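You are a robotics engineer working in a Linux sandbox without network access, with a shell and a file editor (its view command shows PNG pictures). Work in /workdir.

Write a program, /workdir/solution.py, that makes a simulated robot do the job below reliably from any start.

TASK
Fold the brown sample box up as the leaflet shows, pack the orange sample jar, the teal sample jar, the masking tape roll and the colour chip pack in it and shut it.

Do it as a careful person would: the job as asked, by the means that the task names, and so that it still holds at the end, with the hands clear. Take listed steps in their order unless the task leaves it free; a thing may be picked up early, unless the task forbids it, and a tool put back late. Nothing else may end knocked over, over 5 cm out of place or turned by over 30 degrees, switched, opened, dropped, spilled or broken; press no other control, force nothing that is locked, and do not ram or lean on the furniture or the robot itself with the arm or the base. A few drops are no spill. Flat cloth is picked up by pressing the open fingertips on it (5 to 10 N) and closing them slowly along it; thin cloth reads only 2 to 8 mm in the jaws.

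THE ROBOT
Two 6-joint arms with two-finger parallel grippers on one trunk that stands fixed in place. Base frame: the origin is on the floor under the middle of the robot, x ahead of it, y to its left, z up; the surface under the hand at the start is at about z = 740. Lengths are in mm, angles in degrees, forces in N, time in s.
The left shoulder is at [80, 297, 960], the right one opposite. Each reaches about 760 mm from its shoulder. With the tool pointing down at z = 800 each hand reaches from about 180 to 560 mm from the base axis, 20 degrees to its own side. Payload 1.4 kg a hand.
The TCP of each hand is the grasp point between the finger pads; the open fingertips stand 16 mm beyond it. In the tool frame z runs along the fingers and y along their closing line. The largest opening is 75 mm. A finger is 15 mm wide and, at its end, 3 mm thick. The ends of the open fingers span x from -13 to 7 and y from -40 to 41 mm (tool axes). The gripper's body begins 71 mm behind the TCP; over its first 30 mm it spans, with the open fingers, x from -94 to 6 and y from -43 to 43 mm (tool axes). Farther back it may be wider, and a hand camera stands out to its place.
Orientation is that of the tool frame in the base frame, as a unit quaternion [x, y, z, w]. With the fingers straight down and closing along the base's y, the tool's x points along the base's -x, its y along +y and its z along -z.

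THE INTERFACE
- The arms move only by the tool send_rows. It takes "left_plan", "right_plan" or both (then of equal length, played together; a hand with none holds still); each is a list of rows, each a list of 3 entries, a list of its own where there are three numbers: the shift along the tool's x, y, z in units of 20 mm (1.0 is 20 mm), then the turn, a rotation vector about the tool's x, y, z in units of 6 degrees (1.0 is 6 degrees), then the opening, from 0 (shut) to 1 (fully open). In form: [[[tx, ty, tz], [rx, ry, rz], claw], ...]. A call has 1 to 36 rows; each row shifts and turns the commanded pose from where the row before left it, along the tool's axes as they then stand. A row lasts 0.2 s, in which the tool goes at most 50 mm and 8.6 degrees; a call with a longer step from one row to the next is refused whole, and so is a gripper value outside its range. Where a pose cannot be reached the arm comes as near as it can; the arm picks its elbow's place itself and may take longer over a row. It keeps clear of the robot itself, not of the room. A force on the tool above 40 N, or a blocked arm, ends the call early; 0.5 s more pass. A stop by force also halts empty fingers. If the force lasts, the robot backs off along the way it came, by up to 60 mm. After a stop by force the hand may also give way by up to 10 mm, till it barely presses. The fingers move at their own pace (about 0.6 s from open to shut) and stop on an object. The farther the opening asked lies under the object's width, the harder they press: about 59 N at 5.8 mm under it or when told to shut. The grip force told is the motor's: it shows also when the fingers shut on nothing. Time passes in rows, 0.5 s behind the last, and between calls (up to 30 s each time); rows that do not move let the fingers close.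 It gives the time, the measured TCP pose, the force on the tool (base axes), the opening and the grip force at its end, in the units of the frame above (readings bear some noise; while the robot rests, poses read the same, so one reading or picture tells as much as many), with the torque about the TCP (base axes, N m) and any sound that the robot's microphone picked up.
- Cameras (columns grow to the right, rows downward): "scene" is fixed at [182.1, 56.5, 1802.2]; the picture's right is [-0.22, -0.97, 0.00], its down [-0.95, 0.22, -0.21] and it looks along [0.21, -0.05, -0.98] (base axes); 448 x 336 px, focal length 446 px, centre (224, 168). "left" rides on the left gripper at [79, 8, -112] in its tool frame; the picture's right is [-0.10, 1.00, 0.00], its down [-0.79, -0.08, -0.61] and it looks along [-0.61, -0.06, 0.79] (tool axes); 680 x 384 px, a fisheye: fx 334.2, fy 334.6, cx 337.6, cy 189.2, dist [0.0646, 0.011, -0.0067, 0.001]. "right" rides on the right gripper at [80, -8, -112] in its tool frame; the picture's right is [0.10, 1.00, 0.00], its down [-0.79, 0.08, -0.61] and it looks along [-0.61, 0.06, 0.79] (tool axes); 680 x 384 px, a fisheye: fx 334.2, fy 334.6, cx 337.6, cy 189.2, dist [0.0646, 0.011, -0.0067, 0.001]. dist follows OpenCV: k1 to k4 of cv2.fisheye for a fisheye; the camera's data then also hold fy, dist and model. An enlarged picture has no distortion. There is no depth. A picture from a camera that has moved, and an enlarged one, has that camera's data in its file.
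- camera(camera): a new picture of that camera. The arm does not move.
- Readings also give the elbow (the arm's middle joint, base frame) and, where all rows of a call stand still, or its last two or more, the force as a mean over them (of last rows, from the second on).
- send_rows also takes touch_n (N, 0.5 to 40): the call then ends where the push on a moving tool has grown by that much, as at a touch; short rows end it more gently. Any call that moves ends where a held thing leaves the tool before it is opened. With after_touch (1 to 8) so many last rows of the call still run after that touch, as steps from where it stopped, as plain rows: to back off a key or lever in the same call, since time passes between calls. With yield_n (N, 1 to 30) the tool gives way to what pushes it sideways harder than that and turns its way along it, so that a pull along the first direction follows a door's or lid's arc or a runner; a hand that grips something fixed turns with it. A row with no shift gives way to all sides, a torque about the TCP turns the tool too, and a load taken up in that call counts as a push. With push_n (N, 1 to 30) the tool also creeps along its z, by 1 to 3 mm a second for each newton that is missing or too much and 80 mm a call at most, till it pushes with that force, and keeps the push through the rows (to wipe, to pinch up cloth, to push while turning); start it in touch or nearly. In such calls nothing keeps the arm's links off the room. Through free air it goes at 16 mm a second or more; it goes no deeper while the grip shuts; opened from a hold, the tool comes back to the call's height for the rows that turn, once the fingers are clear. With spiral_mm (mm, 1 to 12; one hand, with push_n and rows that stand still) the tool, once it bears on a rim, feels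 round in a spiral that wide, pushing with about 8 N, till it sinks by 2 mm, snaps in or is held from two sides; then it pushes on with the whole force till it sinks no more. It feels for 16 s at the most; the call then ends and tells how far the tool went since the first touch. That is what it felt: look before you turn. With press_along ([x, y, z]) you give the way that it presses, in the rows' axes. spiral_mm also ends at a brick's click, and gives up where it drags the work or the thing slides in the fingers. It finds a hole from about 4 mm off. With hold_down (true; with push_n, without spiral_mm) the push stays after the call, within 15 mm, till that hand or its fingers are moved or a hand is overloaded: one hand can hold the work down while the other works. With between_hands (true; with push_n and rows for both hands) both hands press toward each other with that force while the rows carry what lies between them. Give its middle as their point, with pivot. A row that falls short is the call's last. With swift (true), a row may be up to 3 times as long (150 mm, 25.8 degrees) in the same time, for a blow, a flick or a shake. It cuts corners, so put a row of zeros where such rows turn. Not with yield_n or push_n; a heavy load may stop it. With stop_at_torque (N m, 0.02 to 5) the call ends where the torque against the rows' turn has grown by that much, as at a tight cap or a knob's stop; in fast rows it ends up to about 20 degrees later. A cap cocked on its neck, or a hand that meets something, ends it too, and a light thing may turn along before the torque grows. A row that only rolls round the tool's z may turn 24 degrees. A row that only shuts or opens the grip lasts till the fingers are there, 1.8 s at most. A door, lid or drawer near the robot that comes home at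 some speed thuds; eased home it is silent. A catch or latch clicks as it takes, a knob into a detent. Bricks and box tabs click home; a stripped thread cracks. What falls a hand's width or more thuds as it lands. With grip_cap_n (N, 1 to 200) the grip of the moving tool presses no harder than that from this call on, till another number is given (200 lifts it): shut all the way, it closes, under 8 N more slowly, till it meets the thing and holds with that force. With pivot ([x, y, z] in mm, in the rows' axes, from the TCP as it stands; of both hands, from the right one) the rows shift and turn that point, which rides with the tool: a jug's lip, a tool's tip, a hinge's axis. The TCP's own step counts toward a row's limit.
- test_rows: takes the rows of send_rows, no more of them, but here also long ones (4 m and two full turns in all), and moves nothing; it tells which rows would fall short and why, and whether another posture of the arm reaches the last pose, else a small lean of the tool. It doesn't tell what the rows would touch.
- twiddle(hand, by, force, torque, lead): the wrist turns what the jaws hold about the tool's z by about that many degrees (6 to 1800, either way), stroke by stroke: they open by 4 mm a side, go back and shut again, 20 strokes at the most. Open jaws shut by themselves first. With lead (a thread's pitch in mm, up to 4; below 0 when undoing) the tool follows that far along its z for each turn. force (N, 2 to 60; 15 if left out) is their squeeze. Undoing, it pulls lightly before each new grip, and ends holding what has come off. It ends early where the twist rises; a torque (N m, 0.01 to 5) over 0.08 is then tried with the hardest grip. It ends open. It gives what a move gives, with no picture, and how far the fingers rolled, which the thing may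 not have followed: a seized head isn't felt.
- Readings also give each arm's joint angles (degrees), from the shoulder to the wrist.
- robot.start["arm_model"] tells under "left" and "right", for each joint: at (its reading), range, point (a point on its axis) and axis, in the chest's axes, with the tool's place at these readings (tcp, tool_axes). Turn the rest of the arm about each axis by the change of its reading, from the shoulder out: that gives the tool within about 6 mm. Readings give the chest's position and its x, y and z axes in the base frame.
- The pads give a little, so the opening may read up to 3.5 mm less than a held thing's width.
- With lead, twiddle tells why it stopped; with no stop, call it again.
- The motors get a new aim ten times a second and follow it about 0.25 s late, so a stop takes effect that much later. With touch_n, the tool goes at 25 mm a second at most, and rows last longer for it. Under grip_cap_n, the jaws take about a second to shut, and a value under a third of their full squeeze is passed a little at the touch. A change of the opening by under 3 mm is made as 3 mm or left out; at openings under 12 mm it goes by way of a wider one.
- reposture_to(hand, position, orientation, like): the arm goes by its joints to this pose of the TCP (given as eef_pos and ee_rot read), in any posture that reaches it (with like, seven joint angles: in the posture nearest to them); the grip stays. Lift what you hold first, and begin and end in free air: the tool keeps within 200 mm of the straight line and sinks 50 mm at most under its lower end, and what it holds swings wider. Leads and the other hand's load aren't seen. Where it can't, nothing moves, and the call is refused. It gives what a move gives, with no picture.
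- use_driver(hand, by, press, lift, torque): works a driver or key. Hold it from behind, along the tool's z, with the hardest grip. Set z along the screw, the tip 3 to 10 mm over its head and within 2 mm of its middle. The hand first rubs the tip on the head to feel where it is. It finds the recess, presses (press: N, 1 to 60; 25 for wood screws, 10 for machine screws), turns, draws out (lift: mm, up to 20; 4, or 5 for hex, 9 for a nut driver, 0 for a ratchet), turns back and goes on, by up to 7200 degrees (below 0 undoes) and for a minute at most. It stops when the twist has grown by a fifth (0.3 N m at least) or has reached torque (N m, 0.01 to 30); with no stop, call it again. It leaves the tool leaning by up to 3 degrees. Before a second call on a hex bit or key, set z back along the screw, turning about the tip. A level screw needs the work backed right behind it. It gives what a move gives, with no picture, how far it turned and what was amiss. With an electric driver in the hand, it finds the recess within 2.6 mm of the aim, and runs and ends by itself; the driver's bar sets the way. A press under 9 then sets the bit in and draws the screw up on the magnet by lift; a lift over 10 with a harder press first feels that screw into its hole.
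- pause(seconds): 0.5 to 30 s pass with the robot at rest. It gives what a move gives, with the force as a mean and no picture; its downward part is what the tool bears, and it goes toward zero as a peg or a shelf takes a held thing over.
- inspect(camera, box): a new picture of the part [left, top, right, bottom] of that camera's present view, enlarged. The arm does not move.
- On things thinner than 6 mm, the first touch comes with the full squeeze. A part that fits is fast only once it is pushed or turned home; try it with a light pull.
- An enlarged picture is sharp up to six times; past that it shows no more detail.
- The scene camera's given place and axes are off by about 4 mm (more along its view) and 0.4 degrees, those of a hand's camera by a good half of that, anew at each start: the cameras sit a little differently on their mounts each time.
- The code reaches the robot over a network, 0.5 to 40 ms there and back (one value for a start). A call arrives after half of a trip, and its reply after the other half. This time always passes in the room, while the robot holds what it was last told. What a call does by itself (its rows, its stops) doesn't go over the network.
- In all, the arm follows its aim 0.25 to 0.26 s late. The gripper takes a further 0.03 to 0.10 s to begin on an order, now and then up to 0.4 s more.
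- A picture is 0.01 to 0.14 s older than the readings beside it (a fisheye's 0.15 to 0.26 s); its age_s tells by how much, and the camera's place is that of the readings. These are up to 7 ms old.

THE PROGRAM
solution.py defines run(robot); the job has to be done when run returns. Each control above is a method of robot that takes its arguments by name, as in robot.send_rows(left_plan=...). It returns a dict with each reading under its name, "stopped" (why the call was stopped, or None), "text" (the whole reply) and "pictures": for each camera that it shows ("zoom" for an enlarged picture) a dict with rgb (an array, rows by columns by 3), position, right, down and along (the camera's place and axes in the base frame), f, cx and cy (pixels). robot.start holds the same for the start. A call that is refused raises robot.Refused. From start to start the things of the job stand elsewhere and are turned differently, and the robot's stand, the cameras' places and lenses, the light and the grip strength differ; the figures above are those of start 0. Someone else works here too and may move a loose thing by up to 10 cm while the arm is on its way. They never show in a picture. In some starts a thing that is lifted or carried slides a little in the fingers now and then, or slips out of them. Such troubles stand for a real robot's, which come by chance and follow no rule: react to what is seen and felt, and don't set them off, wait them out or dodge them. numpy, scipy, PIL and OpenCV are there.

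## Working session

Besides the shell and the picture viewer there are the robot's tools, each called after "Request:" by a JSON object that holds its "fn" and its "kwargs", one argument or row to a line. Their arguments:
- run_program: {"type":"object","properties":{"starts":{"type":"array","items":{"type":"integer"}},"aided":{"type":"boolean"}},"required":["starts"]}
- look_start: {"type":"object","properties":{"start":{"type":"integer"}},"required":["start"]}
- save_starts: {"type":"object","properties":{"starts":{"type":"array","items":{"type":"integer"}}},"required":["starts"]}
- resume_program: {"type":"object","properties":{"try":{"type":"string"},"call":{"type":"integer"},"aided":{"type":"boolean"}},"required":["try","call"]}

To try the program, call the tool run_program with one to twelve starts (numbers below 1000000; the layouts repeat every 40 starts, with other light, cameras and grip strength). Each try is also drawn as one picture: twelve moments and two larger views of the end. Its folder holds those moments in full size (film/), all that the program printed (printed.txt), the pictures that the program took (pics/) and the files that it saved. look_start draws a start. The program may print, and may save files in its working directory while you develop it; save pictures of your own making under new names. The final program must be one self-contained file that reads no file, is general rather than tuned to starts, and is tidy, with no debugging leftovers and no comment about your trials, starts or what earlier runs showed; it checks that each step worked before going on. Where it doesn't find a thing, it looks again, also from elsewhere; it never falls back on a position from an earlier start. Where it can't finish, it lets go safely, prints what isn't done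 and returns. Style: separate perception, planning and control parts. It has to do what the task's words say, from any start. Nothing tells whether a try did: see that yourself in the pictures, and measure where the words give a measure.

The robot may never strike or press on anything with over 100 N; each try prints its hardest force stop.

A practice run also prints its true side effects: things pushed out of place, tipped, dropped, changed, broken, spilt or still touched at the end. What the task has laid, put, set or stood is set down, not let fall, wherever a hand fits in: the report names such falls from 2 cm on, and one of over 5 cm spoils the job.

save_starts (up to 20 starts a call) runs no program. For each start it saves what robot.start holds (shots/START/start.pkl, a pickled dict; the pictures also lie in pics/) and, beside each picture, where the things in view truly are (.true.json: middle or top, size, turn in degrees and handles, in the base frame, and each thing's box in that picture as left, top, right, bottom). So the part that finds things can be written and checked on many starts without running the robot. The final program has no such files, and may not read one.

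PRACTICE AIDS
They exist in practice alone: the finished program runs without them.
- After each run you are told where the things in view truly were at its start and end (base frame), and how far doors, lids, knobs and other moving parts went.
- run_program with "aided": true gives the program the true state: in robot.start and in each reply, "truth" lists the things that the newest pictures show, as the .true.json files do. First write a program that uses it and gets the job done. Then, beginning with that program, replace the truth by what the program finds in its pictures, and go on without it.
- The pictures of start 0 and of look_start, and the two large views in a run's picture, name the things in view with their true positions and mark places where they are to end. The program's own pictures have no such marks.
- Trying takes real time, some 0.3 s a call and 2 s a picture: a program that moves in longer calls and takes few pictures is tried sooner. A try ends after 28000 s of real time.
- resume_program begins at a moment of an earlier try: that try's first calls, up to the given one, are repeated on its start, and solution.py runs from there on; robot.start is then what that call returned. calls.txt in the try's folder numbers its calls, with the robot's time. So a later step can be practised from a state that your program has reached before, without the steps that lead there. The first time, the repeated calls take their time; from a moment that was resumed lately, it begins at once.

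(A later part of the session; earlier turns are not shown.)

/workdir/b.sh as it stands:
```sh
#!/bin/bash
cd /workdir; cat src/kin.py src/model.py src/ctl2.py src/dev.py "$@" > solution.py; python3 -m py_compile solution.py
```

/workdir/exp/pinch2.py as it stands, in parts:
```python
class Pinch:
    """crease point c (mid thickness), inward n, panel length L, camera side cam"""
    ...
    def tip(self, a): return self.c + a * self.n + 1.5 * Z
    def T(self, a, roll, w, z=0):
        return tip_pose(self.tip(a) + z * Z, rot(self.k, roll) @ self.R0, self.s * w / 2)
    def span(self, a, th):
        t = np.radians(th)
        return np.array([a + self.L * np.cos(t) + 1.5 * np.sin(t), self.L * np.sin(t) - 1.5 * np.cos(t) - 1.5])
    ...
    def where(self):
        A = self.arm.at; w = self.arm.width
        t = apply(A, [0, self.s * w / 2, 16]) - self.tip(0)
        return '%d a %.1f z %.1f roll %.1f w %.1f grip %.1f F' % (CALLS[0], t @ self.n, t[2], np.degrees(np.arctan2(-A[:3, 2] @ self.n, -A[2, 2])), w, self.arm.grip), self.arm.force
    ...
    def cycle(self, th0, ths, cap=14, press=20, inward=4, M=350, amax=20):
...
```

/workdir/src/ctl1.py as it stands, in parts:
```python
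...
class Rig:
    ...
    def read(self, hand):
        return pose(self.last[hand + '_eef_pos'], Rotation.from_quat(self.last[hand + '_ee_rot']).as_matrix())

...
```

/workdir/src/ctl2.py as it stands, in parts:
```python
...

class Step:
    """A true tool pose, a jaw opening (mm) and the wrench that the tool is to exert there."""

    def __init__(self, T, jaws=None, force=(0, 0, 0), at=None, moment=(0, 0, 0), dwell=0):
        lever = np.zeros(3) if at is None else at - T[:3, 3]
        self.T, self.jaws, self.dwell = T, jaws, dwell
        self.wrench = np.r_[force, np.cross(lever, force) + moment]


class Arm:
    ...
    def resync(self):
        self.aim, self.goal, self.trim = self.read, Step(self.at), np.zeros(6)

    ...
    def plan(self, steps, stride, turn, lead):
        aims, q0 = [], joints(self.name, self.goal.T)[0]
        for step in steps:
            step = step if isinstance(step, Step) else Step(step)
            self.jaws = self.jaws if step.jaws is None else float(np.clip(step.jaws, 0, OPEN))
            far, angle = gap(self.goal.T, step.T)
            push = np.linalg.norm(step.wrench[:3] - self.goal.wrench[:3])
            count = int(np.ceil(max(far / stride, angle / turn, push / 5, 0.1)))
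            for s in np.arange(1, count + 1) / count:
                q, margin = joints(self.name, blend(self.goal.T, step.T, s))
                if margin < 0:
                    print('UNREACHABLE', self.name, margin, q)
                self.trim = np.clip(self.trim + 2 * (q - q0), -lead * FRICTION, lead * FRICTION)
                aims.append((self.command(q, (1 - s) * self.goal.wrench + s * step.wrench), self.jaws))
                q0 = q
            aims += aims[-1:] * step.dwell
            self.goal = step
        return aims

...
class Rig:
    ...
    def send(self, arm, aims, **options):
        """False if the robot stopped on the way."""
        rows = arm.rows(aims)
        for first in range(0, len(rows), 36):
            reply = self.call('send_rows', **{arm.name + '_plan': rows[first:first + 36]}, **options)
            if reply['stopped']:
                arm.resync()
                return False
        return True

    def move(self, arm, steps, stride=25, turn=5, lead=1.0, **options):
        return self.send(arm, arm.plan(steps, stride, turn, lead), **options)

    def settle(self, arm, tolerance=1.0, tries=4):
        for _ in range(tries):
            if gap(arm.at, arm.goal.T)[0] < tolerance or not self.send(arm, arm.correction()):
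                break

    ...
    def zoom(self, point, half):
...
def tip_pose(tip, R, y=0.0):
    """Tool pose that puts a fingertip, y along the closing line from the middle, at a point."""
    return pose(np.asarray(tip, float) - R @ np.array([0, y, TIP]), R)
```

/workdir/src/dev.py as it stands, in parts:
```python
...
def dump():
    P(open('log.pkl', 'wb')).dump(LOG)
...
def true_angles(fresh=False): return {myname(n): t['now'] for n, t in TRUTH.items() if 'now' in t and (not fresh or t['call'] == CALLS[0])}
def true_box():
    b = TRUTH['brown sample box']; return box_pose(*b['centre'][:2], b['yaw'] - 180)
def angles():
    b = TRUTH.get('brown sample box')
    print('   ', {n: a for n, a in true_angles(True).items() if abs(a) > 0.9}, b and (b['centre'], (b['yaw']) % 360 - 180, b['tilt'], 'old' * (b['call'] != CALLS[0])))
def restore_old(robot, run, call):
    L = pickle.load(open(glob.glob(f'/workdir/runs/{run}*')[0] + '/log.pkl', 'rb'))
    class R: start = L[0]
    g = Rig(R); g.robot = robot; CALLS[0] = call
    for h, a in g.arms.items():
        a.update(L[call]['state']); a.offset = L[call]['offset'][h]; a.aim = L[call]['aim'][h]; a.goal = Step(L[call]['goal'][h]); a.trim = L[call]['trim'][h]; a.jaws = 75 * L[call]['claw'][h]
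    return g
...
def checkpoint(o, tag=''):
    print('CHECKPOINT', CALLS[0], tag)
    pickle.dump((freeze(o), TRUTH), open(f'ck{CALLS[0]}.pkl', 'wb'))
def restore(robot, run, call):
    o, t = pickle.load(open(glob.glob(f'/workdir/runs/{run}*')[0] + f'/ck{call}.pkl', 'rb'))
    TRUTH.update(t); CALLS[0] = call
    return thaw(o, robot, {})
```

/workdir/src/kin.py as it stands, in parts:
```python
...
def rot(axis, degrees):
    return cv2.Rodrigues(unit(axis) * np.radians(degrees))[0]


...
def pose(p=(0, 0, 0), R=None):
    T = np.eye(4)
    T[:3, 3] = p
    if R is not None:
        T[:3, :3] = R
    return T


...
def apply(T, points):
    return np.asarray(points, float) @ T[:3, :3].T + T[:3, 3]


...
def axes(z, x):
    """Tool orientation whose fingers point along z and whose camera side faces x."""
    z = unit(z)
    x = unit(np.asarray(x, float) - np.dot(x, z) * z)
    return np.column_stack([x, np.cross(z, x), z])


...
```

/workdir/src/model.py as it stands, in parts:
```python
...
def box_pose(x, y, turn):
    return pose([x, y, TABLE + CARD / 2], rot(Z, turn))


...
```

Request:
{"fn": "resume_program", "kwargs": {
  "try": "015_start17",
  "call": 74,
  "aided": true
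}}

```text
start 17: the program ran to its end; ended at 129 s after 29 calls; force stops 0; side effects: none; picture: runs/016_start17/film.png
truly, at the start (base frame, mm): brown sample box middle [404.0, -114.0, 741.0], turned -171.0 degrees; orange sample jar middle [305.0, 228.0, 759.0], turned -87.0 degrees; brown sample box inside top [404.0, -115.0, 743.0], turned -171.0 degrees; teal sample jar middle [309.0, 152.0, 759.0], turned -87.0 degrees; masking tape roll middle [395.0, 231.0, 753.0], turned -177.0 degrees; colour chip pack middle [399.0, 155.0, 753.0], turned -87.0 degrees; brown sample box right front ear middle [270.0, -21.0, 741.0], turned to -0.0 degrees (shut 90.0, open 0.0); picking tray middle [355.0, 193.0, 747.0], turned -87.0 degrees; brown sample box right side middle [287.0, -132.0, 741.0], turned to -0.0 degrees (shut 90.0, open 0.0); brown sample box front wall middle [386.0, -2.0, 741.0], turned to -0.0 degrees (shut 90.0, open 0.0); brown sample box wall top middle [382.0, 28.0, 741.0], turned to 0.0 degrees (shut 90.0, open 0.0); brown sample box inner wall middle [377.0, 57.0, 741.0], turned to 0.0 degrees (shut 90.0, open 0.0); folded teal t-shirt middle [364.0, 478.0, 792.0], turned -90.0 degrees; brown sample box right back ear middle [305.0, -243.0, 741.0], turned to 0.0 degrees (shut 90.0, open 0.0); folded teal t-shirt middle [377.0, 477.0, 771.0], turned -89.0 degrees; folded teal t-shirt middle [368.0, 480.0, 750.0], turned -91.0 degrees
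truly, at the end (base frame, mm): brown sample box middle [413.0, -120.0, 742.0], turned -171.0 degrees; orange sample jar middle [305.0, 228.0, 759.0], turned -87.0 degrees; brown sample box inside top [413.0, -121.0, 743.0], turned -171.0 degrees; teal sample jar middle [309.0, 152.0, 759.0], turned -87.0 degrees; masking tape roll middle [395.0, 231.0, 753.0], turned -177.0 degrees; colour chip pack middle [399.0, 155.0, 753.0], turned -87.0 degrees; brown sample box right side middle [297.0, -137.0, 747.0], turned to 12.0 degrees (shut 90.0, open 0.0); brown sample box right back ear middle [314.0, -249.0, 747.0], turned to 0.0 degrees (shut 90.0, open 0.0); brown sample box right front ear middle [280.0, -26.0, 747.0], turned to 0.0 degrees (shut 90.0, open 0.0); brown sample box back wall middle [430.0, -232.0, 741.0], turned to -0.0 degrees (shut 90.0, open 0.0); picking tray middle [355.0, 193.0, 747.0], turned -87.0 degrees; brown sample box front wall middle [396.0, -8.0, 742.0], turned to 0.0 degrees (shut 90.0, open 0.0); brown sample box wall top middle [392.0, 22.0, 742.0], turned to -0.0 degrees (shut 90.0, open 0.0); brown sample box right lid wing middle [341.0, -358.0, 742.0], turned to 0.0 degrees (shut 90.0, open 0.0); brown sample box inner wall middle [387.0, 51.0, 742.0], turned to -0.0 degrees (shut 90.0, open 0.0); brown sample box lid middle [447.0, -338.0, 741.0], turned to 0.0 degrees (shut 90.0, open 0.0)
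truly, parts that move: brown sample box right front ear turns from 90 (shut) to 0 (open) degrees: -0 at the start, -0 to -0 on the way, 0 at the end; brown sample box right side turns from 90 (shut) to 0 (open) degrees: -0 at the start, -0 to 21.9 on the way, 12 at the end; brown sample box front wall turns from 90 (shut) to 0 (open) degrees: -0 at the start, -0 to 0.2 on the way, 0 at the end; brown sample box wall top turns from 90 (shut) to 0 (open) degrees: 0 at the start, 0 to 0 on the way, -0 at the end; brown sample box inner wall turns from 90 (shut) to 0 (open) degrees: 0 at the start, 0 to 0 on the way, -0 at the end; brown sample box right back ear turns from 90 (shut) to 0 (open) degrees: 0 at the start, 0 to 0 on the way, 0 at the end; brown sample box right lid wing turns from 90 (shut) to 0 (open) degrees: 0 at the start, 0 to 0 on the way, 0 at the end; brown sample box lid turns from 90 (shut) to 0 (open) degrees: -0 at the start, -0 to -0 on the way, 0 at the end
press 79 a 11.3 z -1.8 roll -1.2 w 74.9 grip 0.0 F [-0.2  0.6 19.4]    {'near': 6.3} ([406.0, -121.0, 741.0], 9.0, 0, '')
close 81 a 10.7 z -1.2 roll -2.0 w 65.7 grip 11.7 F [-4.1  0.3 16.6]    {'near': 6.5} ([405.0, -121.0, 741.0], 9.0, 0, '')
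th15 r4 w70 83 a 10.8 z -1.5 roll 4.5 w 65.4 grip 9.5 F [-5.4  0.  17.9]    {'near': 14.8} ([405.0, -121.0, 741.0], 9.0, 0, '')
th22 r9 w69 85 a 10.1 z -1.6 roll 10.3 w 63.8 grip 9.9 F [-4.9  0.4 16.5]    {'near': 21.9} ([405.0, -121.0, 741.0], 9.0, 0, '')
th29 r14 w68 87 a 2.0 z -1.0 roll 15.2 w 33.1 grip 0.1 F [-1.2  1.2 12.7]    {'near': 8.9} ([406.0, -120.0, 741.0], 9.0, 0, '')
free 89 a 12.6 z 13.6 roll -0.9 w 74.9 grip 0.2 F [ 3.6  1.6 -2.3]    {'near': 8.9} ([406.0, -120.0, 742.0], 9.0, 0, '')
CHECKPOINT 90 
press 96 a 11.8 z -1.6 roll -1.1 w 74.9 grip 0.0 F [-1.  -1.2 19.6]    {'near': 8.9} ([406.0, -120.0, 741.0], 9.0, 0, '')
close 98 a 11.7 z -1.4 roll -1.5 w 65.4 grip 10.7 F [-5.   0.8 17.2]    {'near': 9.4} ([405.0, -120.0, 741.0], 9.0, 0, '')
th45 r24 w66 100 a 5.0 z -0.9 roll 26.0 w 44.1 grip 0.0 F [ 0.9  1.2 13.2]    {'near': 12.0} ([413.0, -119.0, 741.0], 9.0, 0, '')
free 102 a 13.4 z 14.1 roll -1.0 w 74.9 grip 0.1 F [ 3.   1.2 -1.8]    {'near': 12.0} ([413.0, -120.0, 742.0], 9.0, 0, '')
CHECKPOINT 103
```

```bash
cd /workdir
cat > exp/e11.py <<'EOF'

def run(robot):
    g = restore(robot,'015',74); a=g.arms['right']; B=true_box(); th=true_angles()['near']
    P=Pinch(g,a,apply(B,[-91.5,-10,0]),B[:3,0],53.5,-B[:3,1])
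    _z=P.z
    def z(tag):
        print(tag, *P.where(), end=''); g.zoom(P.c -20*P.n+ 10 * Z, 55); angles()
    P.z=z
    P.cycle(th,(18,22,24,26,28,30,32,34,36,38,40,43,46,50),cap=16,press=26,inward=6)
    dump()
EOF
./b.sh exp/pinch2.py exp/e11.py
```

```text
(no output)
```

Request:
{"fn": "resume_program", "kwargs": {
  "try": "015_start17",
  "call": 74,
  "aided": true
}}

```text
start 17: the program ran to its end; ended at 120 s after 24 calls; force stops 0; side effects: none; picture: runs/017_start17/film.png
truly, at the start (base frame, mm): brown sample box middle [404.0, -114.0, 741.0], turned -171.0 degrees; orange sample jar middle [305.0, 228.0, 759.0], turned -87.0 degrees; brown sample box inside top [404.0, -115.0, 743.0], turned -171.0 degrees; teal sample jar middle [309.0, 152.0, 759.0], turned -87.0 degrees; masking tape roll middle [395.0, 231.0, 753.0], turned -177.0 degrees; colour chip pack middle [399.0, 155.0, 753.0], turned -87.0 degrees; brown sample box right front ear middle [270.0, -21.0, 741.0], turned to -0.0 degrees (shut 90.0, open 0.0); picking tray middle [355.0, 193.0, 747.0], turned -87.0 degrees; brown sample box right side middle [287.0, -132.0, 741.0], turned to -0.0 degrees (shut 90.0, open 0.0); brown sample box front wall middle [386.0, -2.0, 741.0], turned to -0.0 degrees (shut 90.0, open 0.0); brown sample box wall top middle [382.0, 28.0, 741.0], turned to 0.0 degrees (shut 90.0, open 0.0); brown sample box inner wall middle [377.0, 57.0, 741.0], turned to 0.0 degrees (shut 90.0, open 0.0); folded teal t-shirt middle [364.0, 478.0, 792.0], turned -90.0 degrees; brown sample box right back ear middle [305.0, -243.0, 741.0], turned to 0.0 degrees (shut 90.0, open 0.0); folded teal t-shirt middle [377.0, 477.0, 771.0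], turned -89.0 degrees; folded teal t-shirt middle [368.0, 480.0, 750.0], turned -91.0 degrees
truly, at the end (base frame, mm): brown sample box middle [411.0, -120.0, 741.0], turned -171.0 degrees; orange sample jar middle [305.0, 228.0, 759.0], turned -87.0 degrees; brown sample box inside top [411.0, -122.0, 743.0], turned -171.0 degrees; teal sample jar middle [309.0, 152.0, 759.0], turned -87.0 degrees; masking tape roll middle [395.0, 231.0, 753.0], turned -177.0 degrees; colour chip pack middle [399.0, 155.0, 753.0], turned -87.0 degrees; brown sample box right side middle [294.0, -138.0, 746.0], turned to 9.6 degrees (shut 90.0, open 0.0); brown sample box right back ear middle [312.0, -249.0, 746.0], turned to 0.0 degrees (shut 90.0, open 0.0); brown sample box right front ear middle [278.0, -26.0, 746.0], turned to -0.0 degrees (shut 90.0, open 0.0); brown sample box back wall middle [428.0, -232.0, 741.0], turned to 0.0 degrees (shut 90.0, open 0.0); picking tray middle [355.0, 193.0, 747.0], turned -87.0 degrees; brown sample box front wall middle [394.0, -8.0, 742.0], turned to 0.1 degrees (shut 90.0, open 0.0); brown sample box wall top middle [389.0, 22.0, 742.0], turned to -0.0 degrees (shut 90.0, open 0.0); brown sample box right lid wing middle [338.0, -358.0, 742.0], turned to 0.0 degrees (shut 90.0, open 0.0); brown sample box inner wall middle [385.0, 51.0, 742.0], turned to -0.0 degrees (shut 90.0, open 0.0); brown sample box lid middle [444.0, -339.0, 741.0], turned to -0.0 degrees (shut 90.0, open 0.0)
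truly, parts that move: brown sample box right front ear turns from 90 (shut) to 0 (open) degrees: -0 at the start, -0 to -0 on the way, -0 at the end; brown sample box right side turns from 90 (shut) to 0 (open) degrees: -0 at the start, -0 to 30 on the way, 9.6 at the end; brown sample box front wall turns from 90 (shut) to 0 (open) degrees: -0 at the start, -0 to 0.1 on the way, 0.1 at the end; brown sample box wall top turns from 90 (shut) to 0 (open) degrees: 0 at the start, 0 to 0 on the way, -0 at the end; brown sample box inner wall turns from 90 (shut) to 0 (open) degrees: 0 at the start, 0 to 0 on the way, -0 at the end; brown sample box right back ear turns from 90 (shut) to 0 (open) degrees: 0 at the start, 0 to 0 on the way, 0 at the end; brown sample box back wall turns from 90 (shut) to 0 (open) degrees: -0 at the start, -0 to -0 on the way, 0 at the end; brown sample box right lid wing turns from 90 (shut) to 0 (open) degrees: 0 at the start, 0 to 0 on the way, 0 at the end
press 79 a 8.8 z -3.1 roll -0.8 w 74.9 grip 0.0 F [-1.1  0.3 23.5]    {'near': 6.3} ([406.0, -121.0, 741.0], 9.0, 0, '')
close 81 a 11.3 z -1.7 roll -1.6 w 66.1 grip 15.9 F [-6.2 -0.5 20.4]    {'near': 6.7} ([405.0, -121.0, 741.0], 9.0, 0, '')
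th18 r6 w70 83 a 11.9 z -1.8 roll 7.4 w 65.4 grip 11.6 F [-5.4  0.7 22.3]    {'near': 18.6} ([405.0, -121.0, 741.0], 9.0, 0, '')
th22 r9 w69 85 a 11.4 z -1.8 roll 10.7 w 64.2 grip 11.9 F [-4.2  0.5 21.6]    {'near': 22.7} ([405.0, -121.0, 741.0], 9.0, 0, '')
th24 r11 w69 87 a 11.5 z -1.8 roll 12.0 w 64.2 grip 10.6 F [-5.4  0.7 21.5]    {'near': 24.4} ([405.0, -121.0, 741.0], 9.0, 0, '')
th26 r12 w69 89 a 10.2 z -1.6 roll 13.8 w 62.7 grip 10.8 F [-3.4  1.  21.6]    {'near': 26.5} ([405.0, -121.0, 741.0], 9.0, 0, '')
th28 r14 w69 91 a 10.4 z -1.8 roll 15.2 w 62.7 grip 9.7 F [-6.3  0.3 20.9]    {'near': 28.2} ([405.0, -121.0, 741.0], 9.0, 0, '')
th30 r15 w68 93 a 9.4 z -1.6 roll 16.8 w 61.6 grip 10.3 F [-4.4  0.4 20.8]    {'near': 30.0} ([405.0, -121.0, 741.0], 9.0, 0, '')
th32 r17 w68 95 a 2.5 z -1.4 roll 19.3 w 51.3 grip 6.2 F [-2.9  1.8 18.8]    {'near': 22.4} ([410.0, -120.0, 741.0], 9.0, 0, '')
free 97 a 12.3 z 14.6 roll -1.1 w 74.9 grip 0.0 F [ 2.6  2.6 -2. ]    {'near': 9.6} ([411.0, -120.0, 741.0], 9.0, 0, '')
```

```bash
cd /workdir && cat >> exp/pinch2.py <<'EOF'
    def cycle2(self, th0, rolls, press=20, inward=3, M=350, under=4.5, a0=7):
        g, arm, n = self.g, self.arm, self.n
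        r0 = -2.5; a = -2.5
        w0 = min(75, self.span(a0, th0)[0] + 7)
        g.move(arm, [Step(self.T(a0, r0, w0, 12), w0), self.T(a0, r0, w0, 3)]); g.settle(arm, 1.2)
        at = self.tip(a0 - (15 if th0 < 4 else 3))
        g.move(arm, [Step(self.T(a0, r0, w0), None, -press * Z, at, dwell=1)], lead=0); self.z('press')
        w = self.L * np.cos(np.radians(th0 - r0)) - under
        g.move(arm, [Step(self.T(a, r0, w + 2), w, -press * Z + inward * n, at, dwell=3)], lead=0, grip_cap_n=200); self.z('close')
        for r in rolls:
            g.move(arm, [Step(self.T(a, r, w + 2), w, -press * Z + inward * n, self.tip(a), self.k * M * min(1, r / 23), dwell=1)], turn=4, lead=0.7); self.z('r%d' % r)
        g.move(arm, [Step(self.T(a, r * 0.7, w + 16), w + 16, -5 * Z, self.tip(a), dwell=2), self.T(a + 8, r * 0.5, w + 24, 12), Step(self.T(a0, r0, 75, 15), 75)], turn=4); self.z('free')
EOF
cat > exp/e12.py <<'EOF'

def run(robot):
    g = restore_old(robot,'007',57); a=g.arms['right']; B=box_pose(407,-122,9)
    g.move(a,[pose(apply(B,[-110,-10,80]),axes(-Z,-B[:3,1]))])
    th=0
    for rolls in ((10,20,30,40),(15,30,40),(20,40)):
        P=Pinch(g,a,apply(B,[-91.5,-10,0]),B[:3,0],53.5,-B[:3,1])
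        P.cycle2(th,rolls); B=true_box(); th=true_angles()['near']
        checkpoint(g)
    dump()
EOF
./b.sh exp/pinch2.py exp/e12.py
```

```text
(no output)
```

Request:
{"fn": "resume_program", "kwargs": {
  "try": "007_start17",
  "call": 57,
  "aided": true
}}

```text
start 17: the program ran to its end; ended at 130 s after 48 calls; force stops 1, the hardest at 40 N; side effects: none; picture: runs/018_start17/film.png
truly, at the start (base frame, mm): brown sample box middle [404.0, -114.0, 741.0], turned -171.0 degrees; orange sample jar middle [305.0, 228.0, 759.0], turned -87.0 degrees; brown sample box inside top [404.0, -115.0, 743.0], turned -171.0 degrees; teal sample jar middle [309.0, 152.0, 759.0], turned -87.0 degrees; masking tape roll middle [395.0, 231.0, 753.0], turned -177.0 degrees; colour chip pack middle [399.0, 155.0, 753.0], turned -87.0 degrees; brown sample box right front ear middle [270.0, -21.0, 741.0], turned to -0.0 degrees (shut 90.0, open 0.0); picking tray middle [355.0, 193.0, 747.0], turned -87.0 degrees; brown sample box right side middle [287.0, -132.0, 741.0], turned to -0.0 degrees (shut 90.0, open 0.0); brown sample box front wall middle [386.0, -2.0, 741.0], turned to -0.0 degrees (shut 90.0, open 0.0); brown sample box wall top middle [382.0, 28.0, 741.0], turned to 0.0 degrees (shut 90.0, open 0.0); brown sample box inner wall middle [377.0, 57.0, 741.0], turned to 0.0 degrees (shut 90.0, open 0.0); folded teal t-shirt middle [364.0, 478.0, 792.0], turned -90.0 degrees; brown sample box right back ear middle [305.0, -243.0, 741.0], turned to 0.0 degrees (shut 90.0, open 0.0); folded teal t-shirt middle [377.0, 477.0, 771.0], turned -89.0 degrees; folded teal t-shirt middle [368.0, 480.0, 750.0], turned -91.0 degrees
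truly, at the end (base frame, mm): brown sample box middle [407.0, -122.0, 742.0], turned -171.0 degrees; orange sample jar middle [305.0, 228.0, 759.0], turned -87.0 degrees; brown sample box inside top [407.0, -124.0, 743.0], turned -171.0 degrees; teal sample jar middle [309.0, 152.0, 759.0], turned -87.0 degrees; masking tape roll middle [395.0, 231.0, 753.0], turned -177.0 degrees; colour chip pack middle [399.0, 155.0, 753.0], turned -87.0 degrees; brown sample box right side middle [295.0, -140.0, 756.0], turned to 34.0 degrees (shut 90.0, open 0.0); brown sample box right back ear middle [312.0, -251.0, 756.0], turned to 0.1 degrees (shut 90.0, open 0.0); brown sample box right front ear middle [277.0, -29.0, 756.0], turned to 0.0 degrees (shut 90.0, open 0.0); brown sample box back wall middle [425.0, -234.0, 741.0], turned to -0.0 degrees (shut 90.0, open 0.0); picking tray middle [355.0, 193.0, 747.0], turned -87.0 degrees; brown sample box front wall middle [389.0, -10.0, 742.0], turned to 0.1 degrees (shut 90.0, open 0.0); brown sample box wall top middle [385.0, 19.0, 742.0], turned to -0.0 degrees (shut 90.0, open 0.0); brown sample box right lid wing middle [336.0, -361.0, 742.0], turned to 0.0 degrees (shut 90.0, open 0.0); brown sample box inner wall middle [380.0, 48.0, 742.0], turned to -0.0 degrees (shut 90.0, open 0.0); brown sample box lid middle [441.0, -341.0, 741.0], turned to 0.0 degrees (shut 90.0, open 0.0)
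truly, parts that move: brown sample box right front ear turns from 90 (shut) to 0 (open) degrees: -0 at the start, -0 to -0 on the way, 0 at the end; brown sample box right side turns from 90 (shut) to 0 (open) degrees: -0 at the start, -0 to 71.7 on the way, 34 at the end; brown sample box front wall turns from 90 (shut) to 0 (open) degrees: -0 at the start, -0 to 0.1 on the way, 0.1 at the end; brown sample box wall top turns from 90 (shut) to 0 (open) degrees: 0 at the start, 0 to 0 on the way, -0 at the end; brown sample box inner wall turns from 90 (shut) to 0 (open) degrees: 0 at the start, 0 to 0 on the way, -0 at the end; brown sample box right back ear turns from 90 (shut) to 0 (open) degrees: 0 at the start, 0 to 0.1 on the way, 0.1 at the end; brown sample box right lid wing turns from 90 (shut) to 0 (open) degrees: 0 at the start, 0 to 0 on the way, 0 at the end; brown sample box lid turns from 90 (shut) to 0 (open) degrees: -0 at the start, -0 to -0 on the way, 0 at the end
press 62 a 2.3 z -1.5 roll -1.3 w 68.0 grip 0.1 F [-1.6  0.1 21. ]    {} ([407.0, -122.0, 741.0], 9.0, 0, '')
close 64 a -1.8 z -1.3 roll -2.3 w 50.5 grip 10.2 F [-1.1  1.4 15.6]    {} ([409.0, -121.0, 741.0], 9.0, 0, '')
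r10 66 a -1.4 z -1.6 roll 9.5 w 50.5 grip 9.0 F [-3.1 -0.4 17.3]    {'near': 12.1} ([409.0, -121.0, 741.0], 9.0, 0, '')
r20 68 a -1.1 z -1.4 roll 19.8 w 50.2 grip 7.3 F [-3.7 -0.8 17.6]    {'near': 22.3} ([409.0, -121.0, 741.0], 9.0, 0, '')
r30 70 a -0.9 z -1.3 roll 30.0 w 49.8 grip 5.9 F [-3.5  0.6 16.7]    {'near': 32.5} ([409.0, -121.0, 741.0], 9.0, 0, '')
r40 72 a -0.4 z -1.1 roll 39.7 w 49.8 grip 4.4 F [-3.3  0.3 14.9]    {'near': 42.2} ([409.0, -121.0, 741.0], 9.0, 0, '')
free 74 a 1.2 z 13.1 roll -1.1 w 74.5 grip 0.0 F [ 2.9  0.9 -1.8]    {'near': 15.9} ([408.0, -122.0, 742.0], 9.0, 0, '')
CHECKPOINT 75 
press 79 a 1.7 z -1.6 roll -1.7 w 65.7 grip 0.1 F [-0.3  1.1 19.5]    {'near': 15.9} ([408.0, -121.0, 741.0], 9.0, 0, '')
close 81 a -3.1 z -1.3 roll -2.4 w 48.6 grip 21.5 F [-1.   1.2 16.4]    {'near': 16.3} ([408.0, -121.0, 741.0], 9.0, 0, '')
r15 83 a -2.5 z -1.3 roll 15.5 w 48.3 grip 10.5 F [-3.1  0.1 16.6]    {'near': 34.7} ([408.0, -121.0, 741.0], 9.0, 0, '')
r30 85 a -1.6 z -1.0 roll 30.0 w 47.9 grip 7.3 F [-3.3  0.7 15.4]    {'near': 49.6} ([408.0, -121.0, 741.0], 9.0, 0, '')
r40 87 a -1.6 z -1.1 roll 40.2 w 47.5 grip 9.6 F [-3.3  0.5 15.4]    {'near': 60.0} ([408.0, -121.0, 741.0], 9.0, 0, '')
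free 89 a 2.3 z 13.0 roll -1.1 w 74.9 grip 0.1 F [ 3.4  1.  -2.2]    {'near': 27.7} ([408.0, -122.0, 742.0], 9.0, 0, '')
CHECKPOINT 90 
press 96 a 1.9 z -1.5 roll -1.3 w 61.9 grip 0.5 F [-0.1 -0.8 17.5]    {'near': 27.7} ([408.0, -122.0, 741.0], 9.0, 0, '')
   !! 98 stopped in row 2 (right hand): the force on the tool passed its limit at 40 N (the readings are from after the stop); the commanded pose is now the measured one
close 98 a -2.1 z 0.5 roll -2.5 w 43.3 grip 7.3 F [-0.5  0.5  4.5]    {'near': 29.3} ([408.0, -121.0, 742.0], 9.0, 0, '')
r20 100 a -2.5 z 0.1 roll 19.7 w 41.8 grip 3.1 F [-3.   0.9 19.1]    {'near': 51.8} ([409.0, -121.0, 741.0], 9.0, 0, '')
r40 102 a -0.3 z -1.2 roll 40.0 w 42.9 grip 8.5 F [-1.5  0.6 16.1]    {'near': 71.7} ([409.0, -121.0, 741.0], 9.0, 0, '')
free 104 a 2.1 z 12.4 roll -1.4 w 74.9 grip 0.0 F [ 3.7  1.1 -1.3]    {'near': 34.0} ([407.0, -122.0, 742.0], 9.0, 0, '')
CHECKPOINT 105
```

```bash
cd /workdir
cat >> exp/pinch2.py <<'EOF'
    def C(self, th, r, rel=0):
        """fingertips at radius r on the panel at angle th; hand rolled th-90+rel"""
        d = -np.cos(np.radians(th)) * self.n + np.sin(np.radians(th)) * Z
        return tip_pose(self.c + r * d, rot(self.k, th - 90 + rel) @ self.R0)
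    def clamp(self, th0, ths, r=18, press=6, M=250):
        g, arm = self.g, self.arm
        rel = max(0, 47 - th0)
        g.move(arm, [Step(self.C(th0 + 20, 90), 26), self.C(th0, 65, rel), self.C(th0, 55, rel)]); g.settle(arm, 1.5)
        g.move(arm, [self.C(th0, r, rel)], stride=10); g.settle(arm, 1.5); self.z('around')
        g.move(arm, [Step(self.C(th0 + rel, r), 0, dwell=3)], grip_cap_n=200); self.z('clamped')
        th = th0 + rel
        for t1 in ths:
            g.move(arm, [Step(self.C(t, r), 0, -press * Z, self.c, self.k * M * min(1, (t - th0) / 30)) for t in np.linspace(th, t1, 5)[1:]], turn=5); th = t1; self.z('to%d' % t1)
        g.move(arm, [Step(self.C(t, r), 0, -3 * Z, self.c) for t in np.linspace(th, 0.62 * (th - 16) + 10, 5)[1:]]); t = 0.62 * (th - 16) + 10
        g.move(arm, [Step(self.C(t, r), 30, dwell=2), self.C(t, 70)]); self.z('free')
EOF
cat > exp/e13.py <<'EOF'

def run(robot):
    g = restore(robot,'018',105); a=g.arms['right']; B=true_box(); th=true_angles()['near']
    g.move(a,[pose(apply(B,[-120,-10,100]),axes(-Z,-B[:3,1]))])
    for ths in ((70,90,100,110),(100,120,135)):
        P=Pinch(g,a,apply(B,[-91.5,-10,0]),B[:3,0],53.5,-B[:3,1])
        P.clamp(th,ths); B=true_box(); th=true_angles()['near']
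        checkpoint(g)
    dump()
EOF
./b.sh exp/pinch2.py exp/e13.py
```

```text
(no output)
```

Request:
{"fn": "resume_program", "kwargs": {
  "try": "018_start17",
  "call": 105,
  "aided": true
}}

```text
start 17: the program ran to its end; ended at 174 s after 47 calls; force stops 1, the hardest at 40 N; side effects: none; picture: runs/019_start17/film.png
truly, at the start (base frame, mm): brown sample box middle [404.0, -114.0, 741.0], turned -171.0 degrees; orange sample jar middle [305.0, 228.0, 759.0], turned -87.0 degrees; brown sample box inside top [404.0, -115.0, 743.0], turned -171.0 degrees; teal sample jar middle [309.0, 152.0, 759.0], turned -87.0 degrees; masking tape roll middle [395.0, 231.0, 753.0], turned -177.0 degrees; colour chip pack middle [399.0, 155.0, 753.0], turned -87.0 degrees; brown sample box right front ear middle [270.0, -21.0, 741.0], turned to -0.0 degrees (shut 90.0, open 0.0); picking tray middle [355.0, 193.0, 747.0], turned -87.0 degrees; brown sample box right side middle [287.0, -132.0, 741.0], turned to -0.0 degrees (shut 90.0, open 0.0); brown sample box front wall middle [386.0, -2.0, 741.0], turned to -0.0 degrees (shut 90.0, open 0.0); brown sample box wall top middle [382.0, 28.0, 741.0], turned to 0.0 degrees (shut 90.0, open 0.0); brown sample box inner wall middle [377.0, 57.0, 741.0], turned to 0.0 degrees (shut 90.0, open 0.0); folded teal t-shirt middle [364.0, 478.0, 792.0], turned -90.0 degrees; brown sample box right back ear middle [305.0, -243.0, 741.0], turned to 0.0 degrees (shut 90.0, open 0.0); folded teal t-shirt middle [377.0, 477.0, 771.0], turned -89.0 degrees; folded teal t-shirt middle [368.0, 480.0, 750.0], turned -91.0 degrees
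truly, at the end (base frame, mm): brown sample box middle [407.0, -122.0, 742.0], turned -171.0 degrees; orange sample jar middle [305.0, 228.0, 759.0], turned -87.0 degrees; brown sample box inside top [407.0, -124.0, 743.0], turned -171.0 degrees; teal sample jar middle [309.0, 152.0, 759.0], turned -87.0 degrees; masking tape roll middle [395.0, 231.0, 753.0], turned -177.0 degrees; colour chip pack middle [399.0, 155.0, 753.0], turned -87.0 degrees; picking tray middle [355.0, 193.0, 747.0], turned -87.0 degrees; brown sample box inner wall middle [380.0, 48.0, 742.0], turned to -0.0 degrees (shut 90.0, open 0.0); brown sample box wall top middle [385.0, 19.0, 742.0], turned to -0.0 degrees (shut 90.0, open 0.0); brown sample box right front ear middle [277.0, -29.0, 756.0], turned to 0.0 degrees (shut 90.0, open 0.0); brown sample box front wall middle [389.0, -10.0, 742.0], turned to 0.1 degrees (shut 90.0, open 0.0); folded teal t-shirt middle [364.0, 478.0, 792.0], turned -90.0 degrees; folded teal t-shirt middle [377.0, 477.0, 771.0], turned -89.0 degrees; brown sample box left front ear middle [506.0, 7.0, 742.0], turned to 0.0 degrees (shut 90.0, open 0.0); folded teal t-shirt middle [368.0, 480.0, 750.0], turned -91.0 degrees; brown sample box right side middle [295.0, -140.0, 756.0], turned to 34.0 degrees (shut 90.0, open 0.0)
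truly, parts that move: brown sample box right front ear turns from 90 (shut) to 0 (open) degrees: -0 at the start, -0 to -0 on the way, 0 at the end; brown sample box right side turns from 90 (shut) to 0 (open) degrees: -0 at the start, -0 to 71.7 on the way, 34 at the end; brown sample box front wall turns from 90 (shut) to 0 (open) degrees: -0 at the start, -0 to 0.1 on the way, 0.1 at the end; brown sample box wall top turns from 90 (shut) to 0 (open) degrees: 0 at the start, 0 to 0 on the way, -0 at the end; brown sample box inner wall turns from 90 (shut) to 0 (open) degrees: 0 at the start, 0 to 0 on the way, -0 at the end; brown sample box right back ear turns from 90 (shut) to 0 (open) degrees: 0 at the start, 0 to 0.1 on the way, 0.1 at the end; brown sample box right lid wing turns from 90 (shut) to 0 (open) degrees: 0 at the start, 0 to 0 on the way, 0 at the end; brown sample box lid turns from 90 (shut) to 0 (open) degrees: -0 at the start, -0 to -0 on the way, 0 at the end
h, approached as far as the arm can: row 2 (row 2: the arm can't take that pose from this posture; short by 24.0 mm and 2.0 degrees)
   !! 138 right hand out of reach, approached as far as the arm can: row 1 (row 1: the arm can't take that pose from this posture; short by 24.0 mm and 8.0 degrees)
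   !! 139 right hand out of reach, approached as far as the arm can: row 7 (row 7: joint 6 at its end (1 is at the shoulder); short by 16.0 mm and 4.0 degrees)
   !! 140 right hand out of reach, approached as far as the arm can: row 1 (row 1: joint 6 at its end (1 is at the shoulder); short by 32.0 mm and 8.0 degrees)
around 140 a -45.8 z 712.5 roll -95.4 w 25.8 grip 0.0 F [ 1.8 -1.6 -1.1]    {'near': 34.0} ([407.0, -122.0, 742.0], 9.0, 0, '')
   !! 142 right hand out of reach, approached as far as the arm can: row 1 (row 1: joint 6 at its end (1 is at the shoulder); short by 6.0 mm and 2.0 degrees)
clamped 142 a -54.5 z 693.8 roll -95.5 w 0.0 grip 43.7 F [ 3.6 -1.5  2.2]    {'near': 34.0} ([407.0, -122.0, 742.0], 9.0, 0, '')
   !! 144 right hand out of reach, approached as far as the arm can: row 3 (row 3: joint 4 at its end (1 is at the shoulder); short by 4.0 mm and 5.0 degrees)
to100 144 a -47.9 z 694.1 roll -83.1 w 0.0 grip 43.3 F [ 1.5 -1.3 -2.7]    {'near': 34.0} ([407.0, -122.0, 742.0], 9.0, 0, '')
   !! 146 right hand out of reach, approached as far as the arm can: row 1 (row 1: joint 4 at its end (1 is at the shoulder); short by 3.0 mm and 2.0 degrees)
to120 146 a -51.6 z 689.5 roll -82.1 w 0.0 grip 44.0 F [0.7 0.3 1. ]    {'near': 34.0} ([407.0, -122.0, 742.0], 9.0, 0, '')
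UNREACHABLE right -0.3364517940170373 [ 29.7  66.6  64.4  88.3  76.5 -74.1]
UNREACHABLE right -6.460091505531395 [ 29.3  71.6  57.1  94.5  75.8 -75.4]
   !! 148 right hand out of reach, approached as far as the arm can: row 1 (row 1: joint 4 at its end (1 is at the shoulder); short by 4.0 mm and 3.0 degrees)
to135 148 a -49.1 z 686.8 roll -81.7 w 0.0 grip 43.5 F [ 0.3  0.9 -1.3]    {'near': 34.0} ([407.0, -122.0, 742.0], 9.0, 0, '')
   !! 150 right hand out of reach, approached as far as the arm can: row 3 (row 3: joint 6 at its end (1 is at the shoulder); short by 4.0 mm and 3.0 degrees)
   !! 151 right hand out of reach, approached as far as the arm can: row 1 (row 1: joint 6 at its end (1 is at the shoulder); short by 6.0 mm and 1.0 degrees)
free 151 a -62.2 z 685.7 roll -93.9 w 30.0 grip 0.1 F [ 0.9 -2.1 -0.3]    {'near': 34.0} ([407.0, -122.0, 742.0], 9.0, 0, '')
CHECKPOINT 152
```

```bash
cd /workdir && head -14 runs/019_start17/printed.txt | cut -c1-220; cat tools/reach.py
```

```text
   !! 107 right hand out of reach, approached as far as the arm can: row 8 (row 8: the arm would meet the robot's body; short by 5.0 mm and 4.0 degrees)
   !! 109 right hand out of reach, approached as far as the arm can: row 1 (row 1: the arm would meet the robot's body; short by 33.0 mm and 3.0 degrees)
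   !! 110 right hand out of reach, approached as far as the arm can: row 1 (row 1: the arm would meet the robot's body; short by 33.0 mm and 1.0 degrees)
   !! 111 right hand out of reach, approached as far as the arm can: row 1 (row 1: the arm would meet the robot's body; short by 41.0 mm and 1.0 degrees)
   !! 114 right hand out of reach, approached as far as the arm can: row 7 (row 7: joint 6 at its end (1 is at the shoulder); short by 5.0 mm and 1.0 degrees)
   !! 115 right hand out of reach, approached as far as the arm can: row 1 (row 1: joint 6 at its end (1 is at the shoulder); short by 14.0 mm and 6.0 degrees)
   !! 116 right hand out of reach, approached as far as the arm can: row 1 (row 1: joint 6 at its end (1 is at the shoulder); short by 11.0 mm and 7.0 degrees)
around 116 a -37.9 z 333.2 roll -30.0 w 26.2 grip 0.0 F [ 1.6 -1.1  1.5]    {} ([407.0, -122.0, 742.0], 9.0, 0, '')
   !! 118 right hand out of reach, approached as far as the arm can: row 1 (row 1: joint 6 at its end (1 is at the shoulder); short by 29.0 mm and 7.0 degrees)
clamped 118 a -52.0 z 331.4 roll -29.7 w 0.0 grip 42.5 F [ 2.  -0.8  1.5]    {} ([407.0, -122.0, 742.0], 9.0, 0, '')
to70 120 a -64.9 z 318.2 roll -12.9 w 0.0 grip 42.3 F [-1.9 -1.1 -1.7]    {} ([407.0, -122.0, 742.0], 9.0, 0, '')
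   !! 122 right hand out of reach, approached as far as the arm can: row 1 (row 1: joint 4 at its end (1 is at the shoulder); short by 1.0 mm and 5.0 degrees)
to90 122 a -63.9 z 316.9 roll -12.4 w 0.0 grip 42.0 F [-2.1 -0.2 -1.9]    {} ([407.0, -122.0, 742.0], 9.0, 0, '')
to100 124 a -61.6 z 313.6 roll -10.7 w 0.0 grip 42.0 F [-2.6 -0.9 -2.3]    {} ([407.0, -122.0, 742.0], 9.0, 0, '')
exec(open('/workdir/tools/dev.py').read())
def tip_pose(tip,R,y=0.): return pose(np.asarray(tip,float)-R@np.array([0,y,16.]),R)
def maxroll(hand,B,tip,inward):
    inward=np.array([*inward,0.]);best=-9
    for sx in (1,-1):
        x=sx*np.cross(Z,inward);R0=axes(-Z,x);s=np.sign(R0[:,1]@inward);ok=-9
        for r in (-3,10,20,25,30,35,40,45):
            T=B@tip_pose([*tip,1.5],rot(np.cross(Z,inward),r)@R0,s*32)
            if joints(hand,T)[1]<3 or (r==-3 and joints(hand,pose([0,0,70])@T)[1]<2): break
            ok=r
        best=max(best,ok)
    return best
ops={'near':((-78,0),(1,0)),'far':((78,0),(-1,0)),'inner':((0,130),(0,-1)),'front':((0,75),(0,-1)),'flap':((0,-285),(0,1)),'nw':((-70,-238),(1,0)),'fw':((70,-238),(-1,0))}
print(list(ops))
for th in (-30,-15,0,15,30):
  for y in (-120,-200,-300):
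    print(th,y,' | '.join(str(x)+':'+' '.join('%2d'%maxroll('right',box_pose(x,y,th),*o) for o in ops.values()) for x in (280,340,400,450)))
```

```bash
cd /workdir
python3 - <<'EOF'
s=open('src/ctl2.py').read()
s=s.replace("""                    print('UNREACHABLE', self.name, margin, q)""","""                    raise Failure(f'the {self.name} arm cannot reach {step.T[:3, 3].round()} {q.round()}')""")
s=s.replace("""            if reply['stopped']:
                arm.resync()""","""            if reply['stopped'] or 'out of reach' in reply['text']:
                arm.resync()""")
s=s.replace("class Step:","class Failure(Exception):\n    \"\"\"A step of the job could not be done.\"\"\"\n\n\nclass Step:")
open('src/ctl2.py','w').write(s)
s=open('exp/pinch2.py').read()
s+='''    def clamp2(self, th0, ths, press=6, M=250):
        g, arm, n = self.g, self.arm, self.n
        r0 = 0; a0 = 3
        w0 = min(75, self.span(a0, th0)[0] + 8); h = self.L * np.sin(np.radians(th0))
        g.move(arm, [Step(self.T(a0, r0, w0, h + 15), w0), self.T(a0, r0, w0, 15), self.T(a0, r0, w0, 3)]); g.settle(arm, 1.5); self.z('around')
        r = max(self.L - h + 2, 12); w1 = w0 - 14; steps = []
        for w in np.linspace(w1, 0, 6):
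            dl = np.arctan2(w, self.L - r); s = self.L - np.hypot(w, self.L - r)
            d = -np.sin(dl) * n + np.cos(dl) * Z
            steps.append(Step(tip_pose(self.c + max(s, 3) * d, self.R0, self.s * w / 2), w, -2 * Z * (w < w1), self.c, dwell=1))
        g.move(arm, steps, grip_cap_n=200); self.z('clamped')
        th = 90
        for t1 in ths:
            g.move(arm, [Step(self.C(t, r), 0, -press * Z, self.c, self.k * M) for t in np.linspace(th, t1, 3)[1:]], turn=5); th = t1; self.z('to%d' % t1)
        t = max(0.62 * (th - 16) + 10, 85)
        g.move(arm, [Step(self.C(t, r), 0, -3 * Z, self.c) for t in np.linspace(th, t, 5)[1:]])
        g.move(arm, [Step(self.C(t, r), 60, dwell=2), self.C(t, 70)]); self.z('free')
'''
open('exp/pinch2.py','w').write(s)
EOF
cat > exp/e13.py <<'EOF'

def run(robot):
    g = restore(robot,'018',105); a=g.arms['right']; B=true_box(); th=true_angles()['near']
    for ths in ((90,100,110),(110,120,130)):
        P=Pinch(g,a,apply(B,[-91.5,-10,0]),B[:3,0],53.5,-B[:3,1])
        P.clamp2(th,ths); B=true_box(); th=true_angles()['near']
        checkpoint(g)
    dump()
EOF
./b.sh exp/pinch2.py exp/e13.py
```

```text
(no output)
```

Request:
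{"fn": "resume_program", "kwargs": {
  "try": "018_start17",
  "call": 105,
  "aided": true
}}

```text
start 17: the program ran to its end; ended at 158 s after 31 calls; force stops 0; side effects: none; picture: runs/020_start17/film.png
truly, at the start (base frame, mm): brown sample box middle [404.0, -114.0, 741.0], turned -171.0 degrees; orange sample jar middle [305.0, 228.0, 759.0], turned -87.0 degrees; brown sample box inside top [404.0, -115.0, 743.0], turned -171.0 degrees; teal sample jar middle [309.0, 152.0, 759.0], turned -87.0 degrees; masking tape roll middle [395.0, 231.0, 753.0], turned -177.0 degrees; colour chip pack middle [399.0, 155.0, 753.0], turned -87.0 degrees; brown sample box right front ear middle [270.0, -21.0, 741.0], turned to -0.0 degrees (shut 90.0, open 0.0); picking tray middle [355.0, 193.0, 747.0], turned -87.0 degrees; brown sample box right side middle [287.0, -132.0, 741.0], turned to -0.0 degrees (shut 90.0, open 0.0); brown sample box front wall middle [386.0, -2.0, 741.0], turned to -0.0 degrees (shut 90.0, open 0.0); brown sample box wall top middle [382.0, 28.0, 741.0], turned to 0.0 degrees (shut 90.0, open 0.0); brown sample box inner wall middle [377.0, 57.0, 741.0], turned to 0.0 degrees (shut 90.0, open 0.0); folded teal t-shirt middle [364.0, 478.0, 792.0], turned -90.0 degrees; brown sample box right back ear middle [305.0, -243.0, 741.0], turned to 0.0 degrees (shut 90.0, open 0.0); folded teal t-shirt middle [377.0, 477.0, 771.0], turned -89.0 degrees; folded teal t-shirt middle [368.0, 480.0, 750.0], turned -91.0 degrees
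truly, at the end (base frame, mm): brown sample box middle [406.0, -129.0, 742.0], turned -172.0 degrees; orange sample jar middle [305.0, 228.0, 759.0], turned -87.0 degrees; brown sample box inside top [406.0, -131.0, 743.0], turned -172.0 degrees; teal sample jar middle [309.0, 152.0, 759.0], turned -87.0 degrees; masking tape roll middle [395.0, 231.0, 753.0], turned -177.0 degrees; colour chip pack middle [399.0, 155.0, 753.0], turned -87.0 degrees; brown sample box right side middle [305.0, -144.0, 766.0], turned to 67.0 degrees (shut 90.0, open 0.0); brown sample box right back ear middle [321.0, -255.0, 766.0], turned to 0.1 degrees (shut 90.0, open 0.0); brown sample box right front ear middle [289.0, -32.0, 766.0], turned to 0.0 degrees (shut 90.0, open 0.0); brown sample box back wall middle [422.0, -241.0, 742.0], turned to -0.0 degrees (shut 90.0, open 0.0); picking tray middle [355.0, 193.0, 747.0], turned -87.0 degrees; brown sample box front wall middle [389.0, -17.0, 741.0], turned to 0.0 degrees (shut 90.0, open 0.0); brown sample box wall top middle [385.0, 13.0, 742.0], turned to 0.0 degrees (shut 90.0, open 0.0); brown sample box inner wall middle [381.0, 42.0, 742.0], turned to 0.0 degrees (shut 90.0, open 0.0); brown sample box left side middle [523.0, -112.0, 742.0], turned to 0.4 degrees (shut 90.0, open 0.0); brown sample box right lid wing middle [332.0, -367.0, 742.0], turned to 0.0 degrees (shut 90.0, open 0.0)
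truly, parts that move: brown sample box right front ear turns from 90 (shut) to 0 (open) degrees: -0 at the start, -0 to -0 on the way, 0 at the end; brown sample box right side turns from 90 (shut) to 0 (open) degrees: -0 at the start, -0 to 129.7 on the way, 67 at the end; brown sample box front wall turns from 90 (shut) to 0 (open) degrees: -0 at the start, -0 to 0.1 on the way, 0 at the end; brown sample box wall top turns from 90 (shut) to 0 (open) degrees: 0 at the start, 0 to 0 on the way, 0 at the end; brown sample box inner wall turns from 90 (shut) to 0 (open) degrees: 0 at the start, 0 to 0 on the way, 0 at the end; brown sample box right back ear turns from 90 (shut) to 0 (open) degrees: 0 at the start, 0 to 0.1 on the way, 0.1 at the end; brown sample box back wall turns from 90 (shut) to 0 (open) degrees: -0 at the start, -0 to -0 on the way, -0 at the end; brown sample box right lid wing turns from 90 (shut) to 0 (open) degrees: 0 at the start, 0 to 0 on the way, 0 at the end
around 109 a 1.8 z 1.8 roll 0.3 w 55.9 grip 0.1 F [-0.2  0.1 -2.3]    {'near': 31.3} ([407.0, -122.0, 742.0], 9.0, 0, '')
   !! 111 stopped in row 6 (right hand): the held thing left the tool; the commanded pose is now the measured one
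clamped 111 a -8.6 z 13.5 roll -0.9 w 23.6 grip 2.3 F [-0.4  1.3  1.6]    {'near': 49.1} ([410.0, -121.0, 741.0], 9.0, 0, '')
to90 113 a 4.5 z 26.6 roll -1.1 w 2.3 grip 57.0 F [-2.9 -0.2  8.8]    {'near': 88.5} ([412.0, -116.0, 741.0], 9.0, 0, '')
to100 115 a 9.6 z 26.1 roll 9.0 w 2.3 grip 56.8 F [-2.1  1.7  8.3]    {'near': 98.5} ([412.0, -116.0, 741.0], 9.0, 0, '')
to110 117 a 14.0 z 24.9 roll 19.0 w 2.3 grip 57.9 F [-1.1  1.4  7.9]    {'near': 108.4} ([412.0, -116.0, 741.0], 9.0, 0, '')
free 120 a 29.9 z 74.7 roll -6.4 w 59.7 grip 0.1 F [ 0.2 -1.5 -1.5]    {'near': 54.1} ([411.0, -124.0, 742.0], 9.0, 0, '')
CHECKPOINT 121 
around 124 a 2.5 z 2.6 roll 0.1 w 43.7 grip 0.1 F [-2.4 -0.9  0.1]    {'near': 53.0} ([411.0, -124.0, 742.0], 9.0, 0, '')
clamped 126 a -0.1 z 8.4 roll 0.4 w 2.3 grip 56.8 F [-3.5 -2.1  1.7]    {'near': 89.9} ([411.0, -124.0, 742.0], 9.0, 0, '')
to110 128 a 3.2 z 6.5 roll 20.3 w 2.3 grip 56.6 F [-3.4 -0.8  5.3]    {'near': 109.7} ([412.0, -124.0, 742.0], 9.0, 0, '')
to120 130 a 4.4 z 5.8 roll 30.5 w 2.3 grip 57.0 F [-3.  -2.3  4. ]    {'near': 120.0} ([412.0, -124.0, 741.0], 9.0, 0, '')
to130 132 a 5.6 z 4.8 roll 40.2 w 1.9 grip 57.3 F [-5.2 -2.4  5.1]    {'near': 129.7} ([412.0, -124.0, 741.0], 9.0, 0, '')
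free 135 a 26.3 z 70.1 roll -5.4 w 60.4 grip 0.0 F [-0.3 -1.6 -1.1]    {'near': 67.0} ([406.0, -129.0, 742.0], 8.0, 0, '')
CHECKPOINT 136
```

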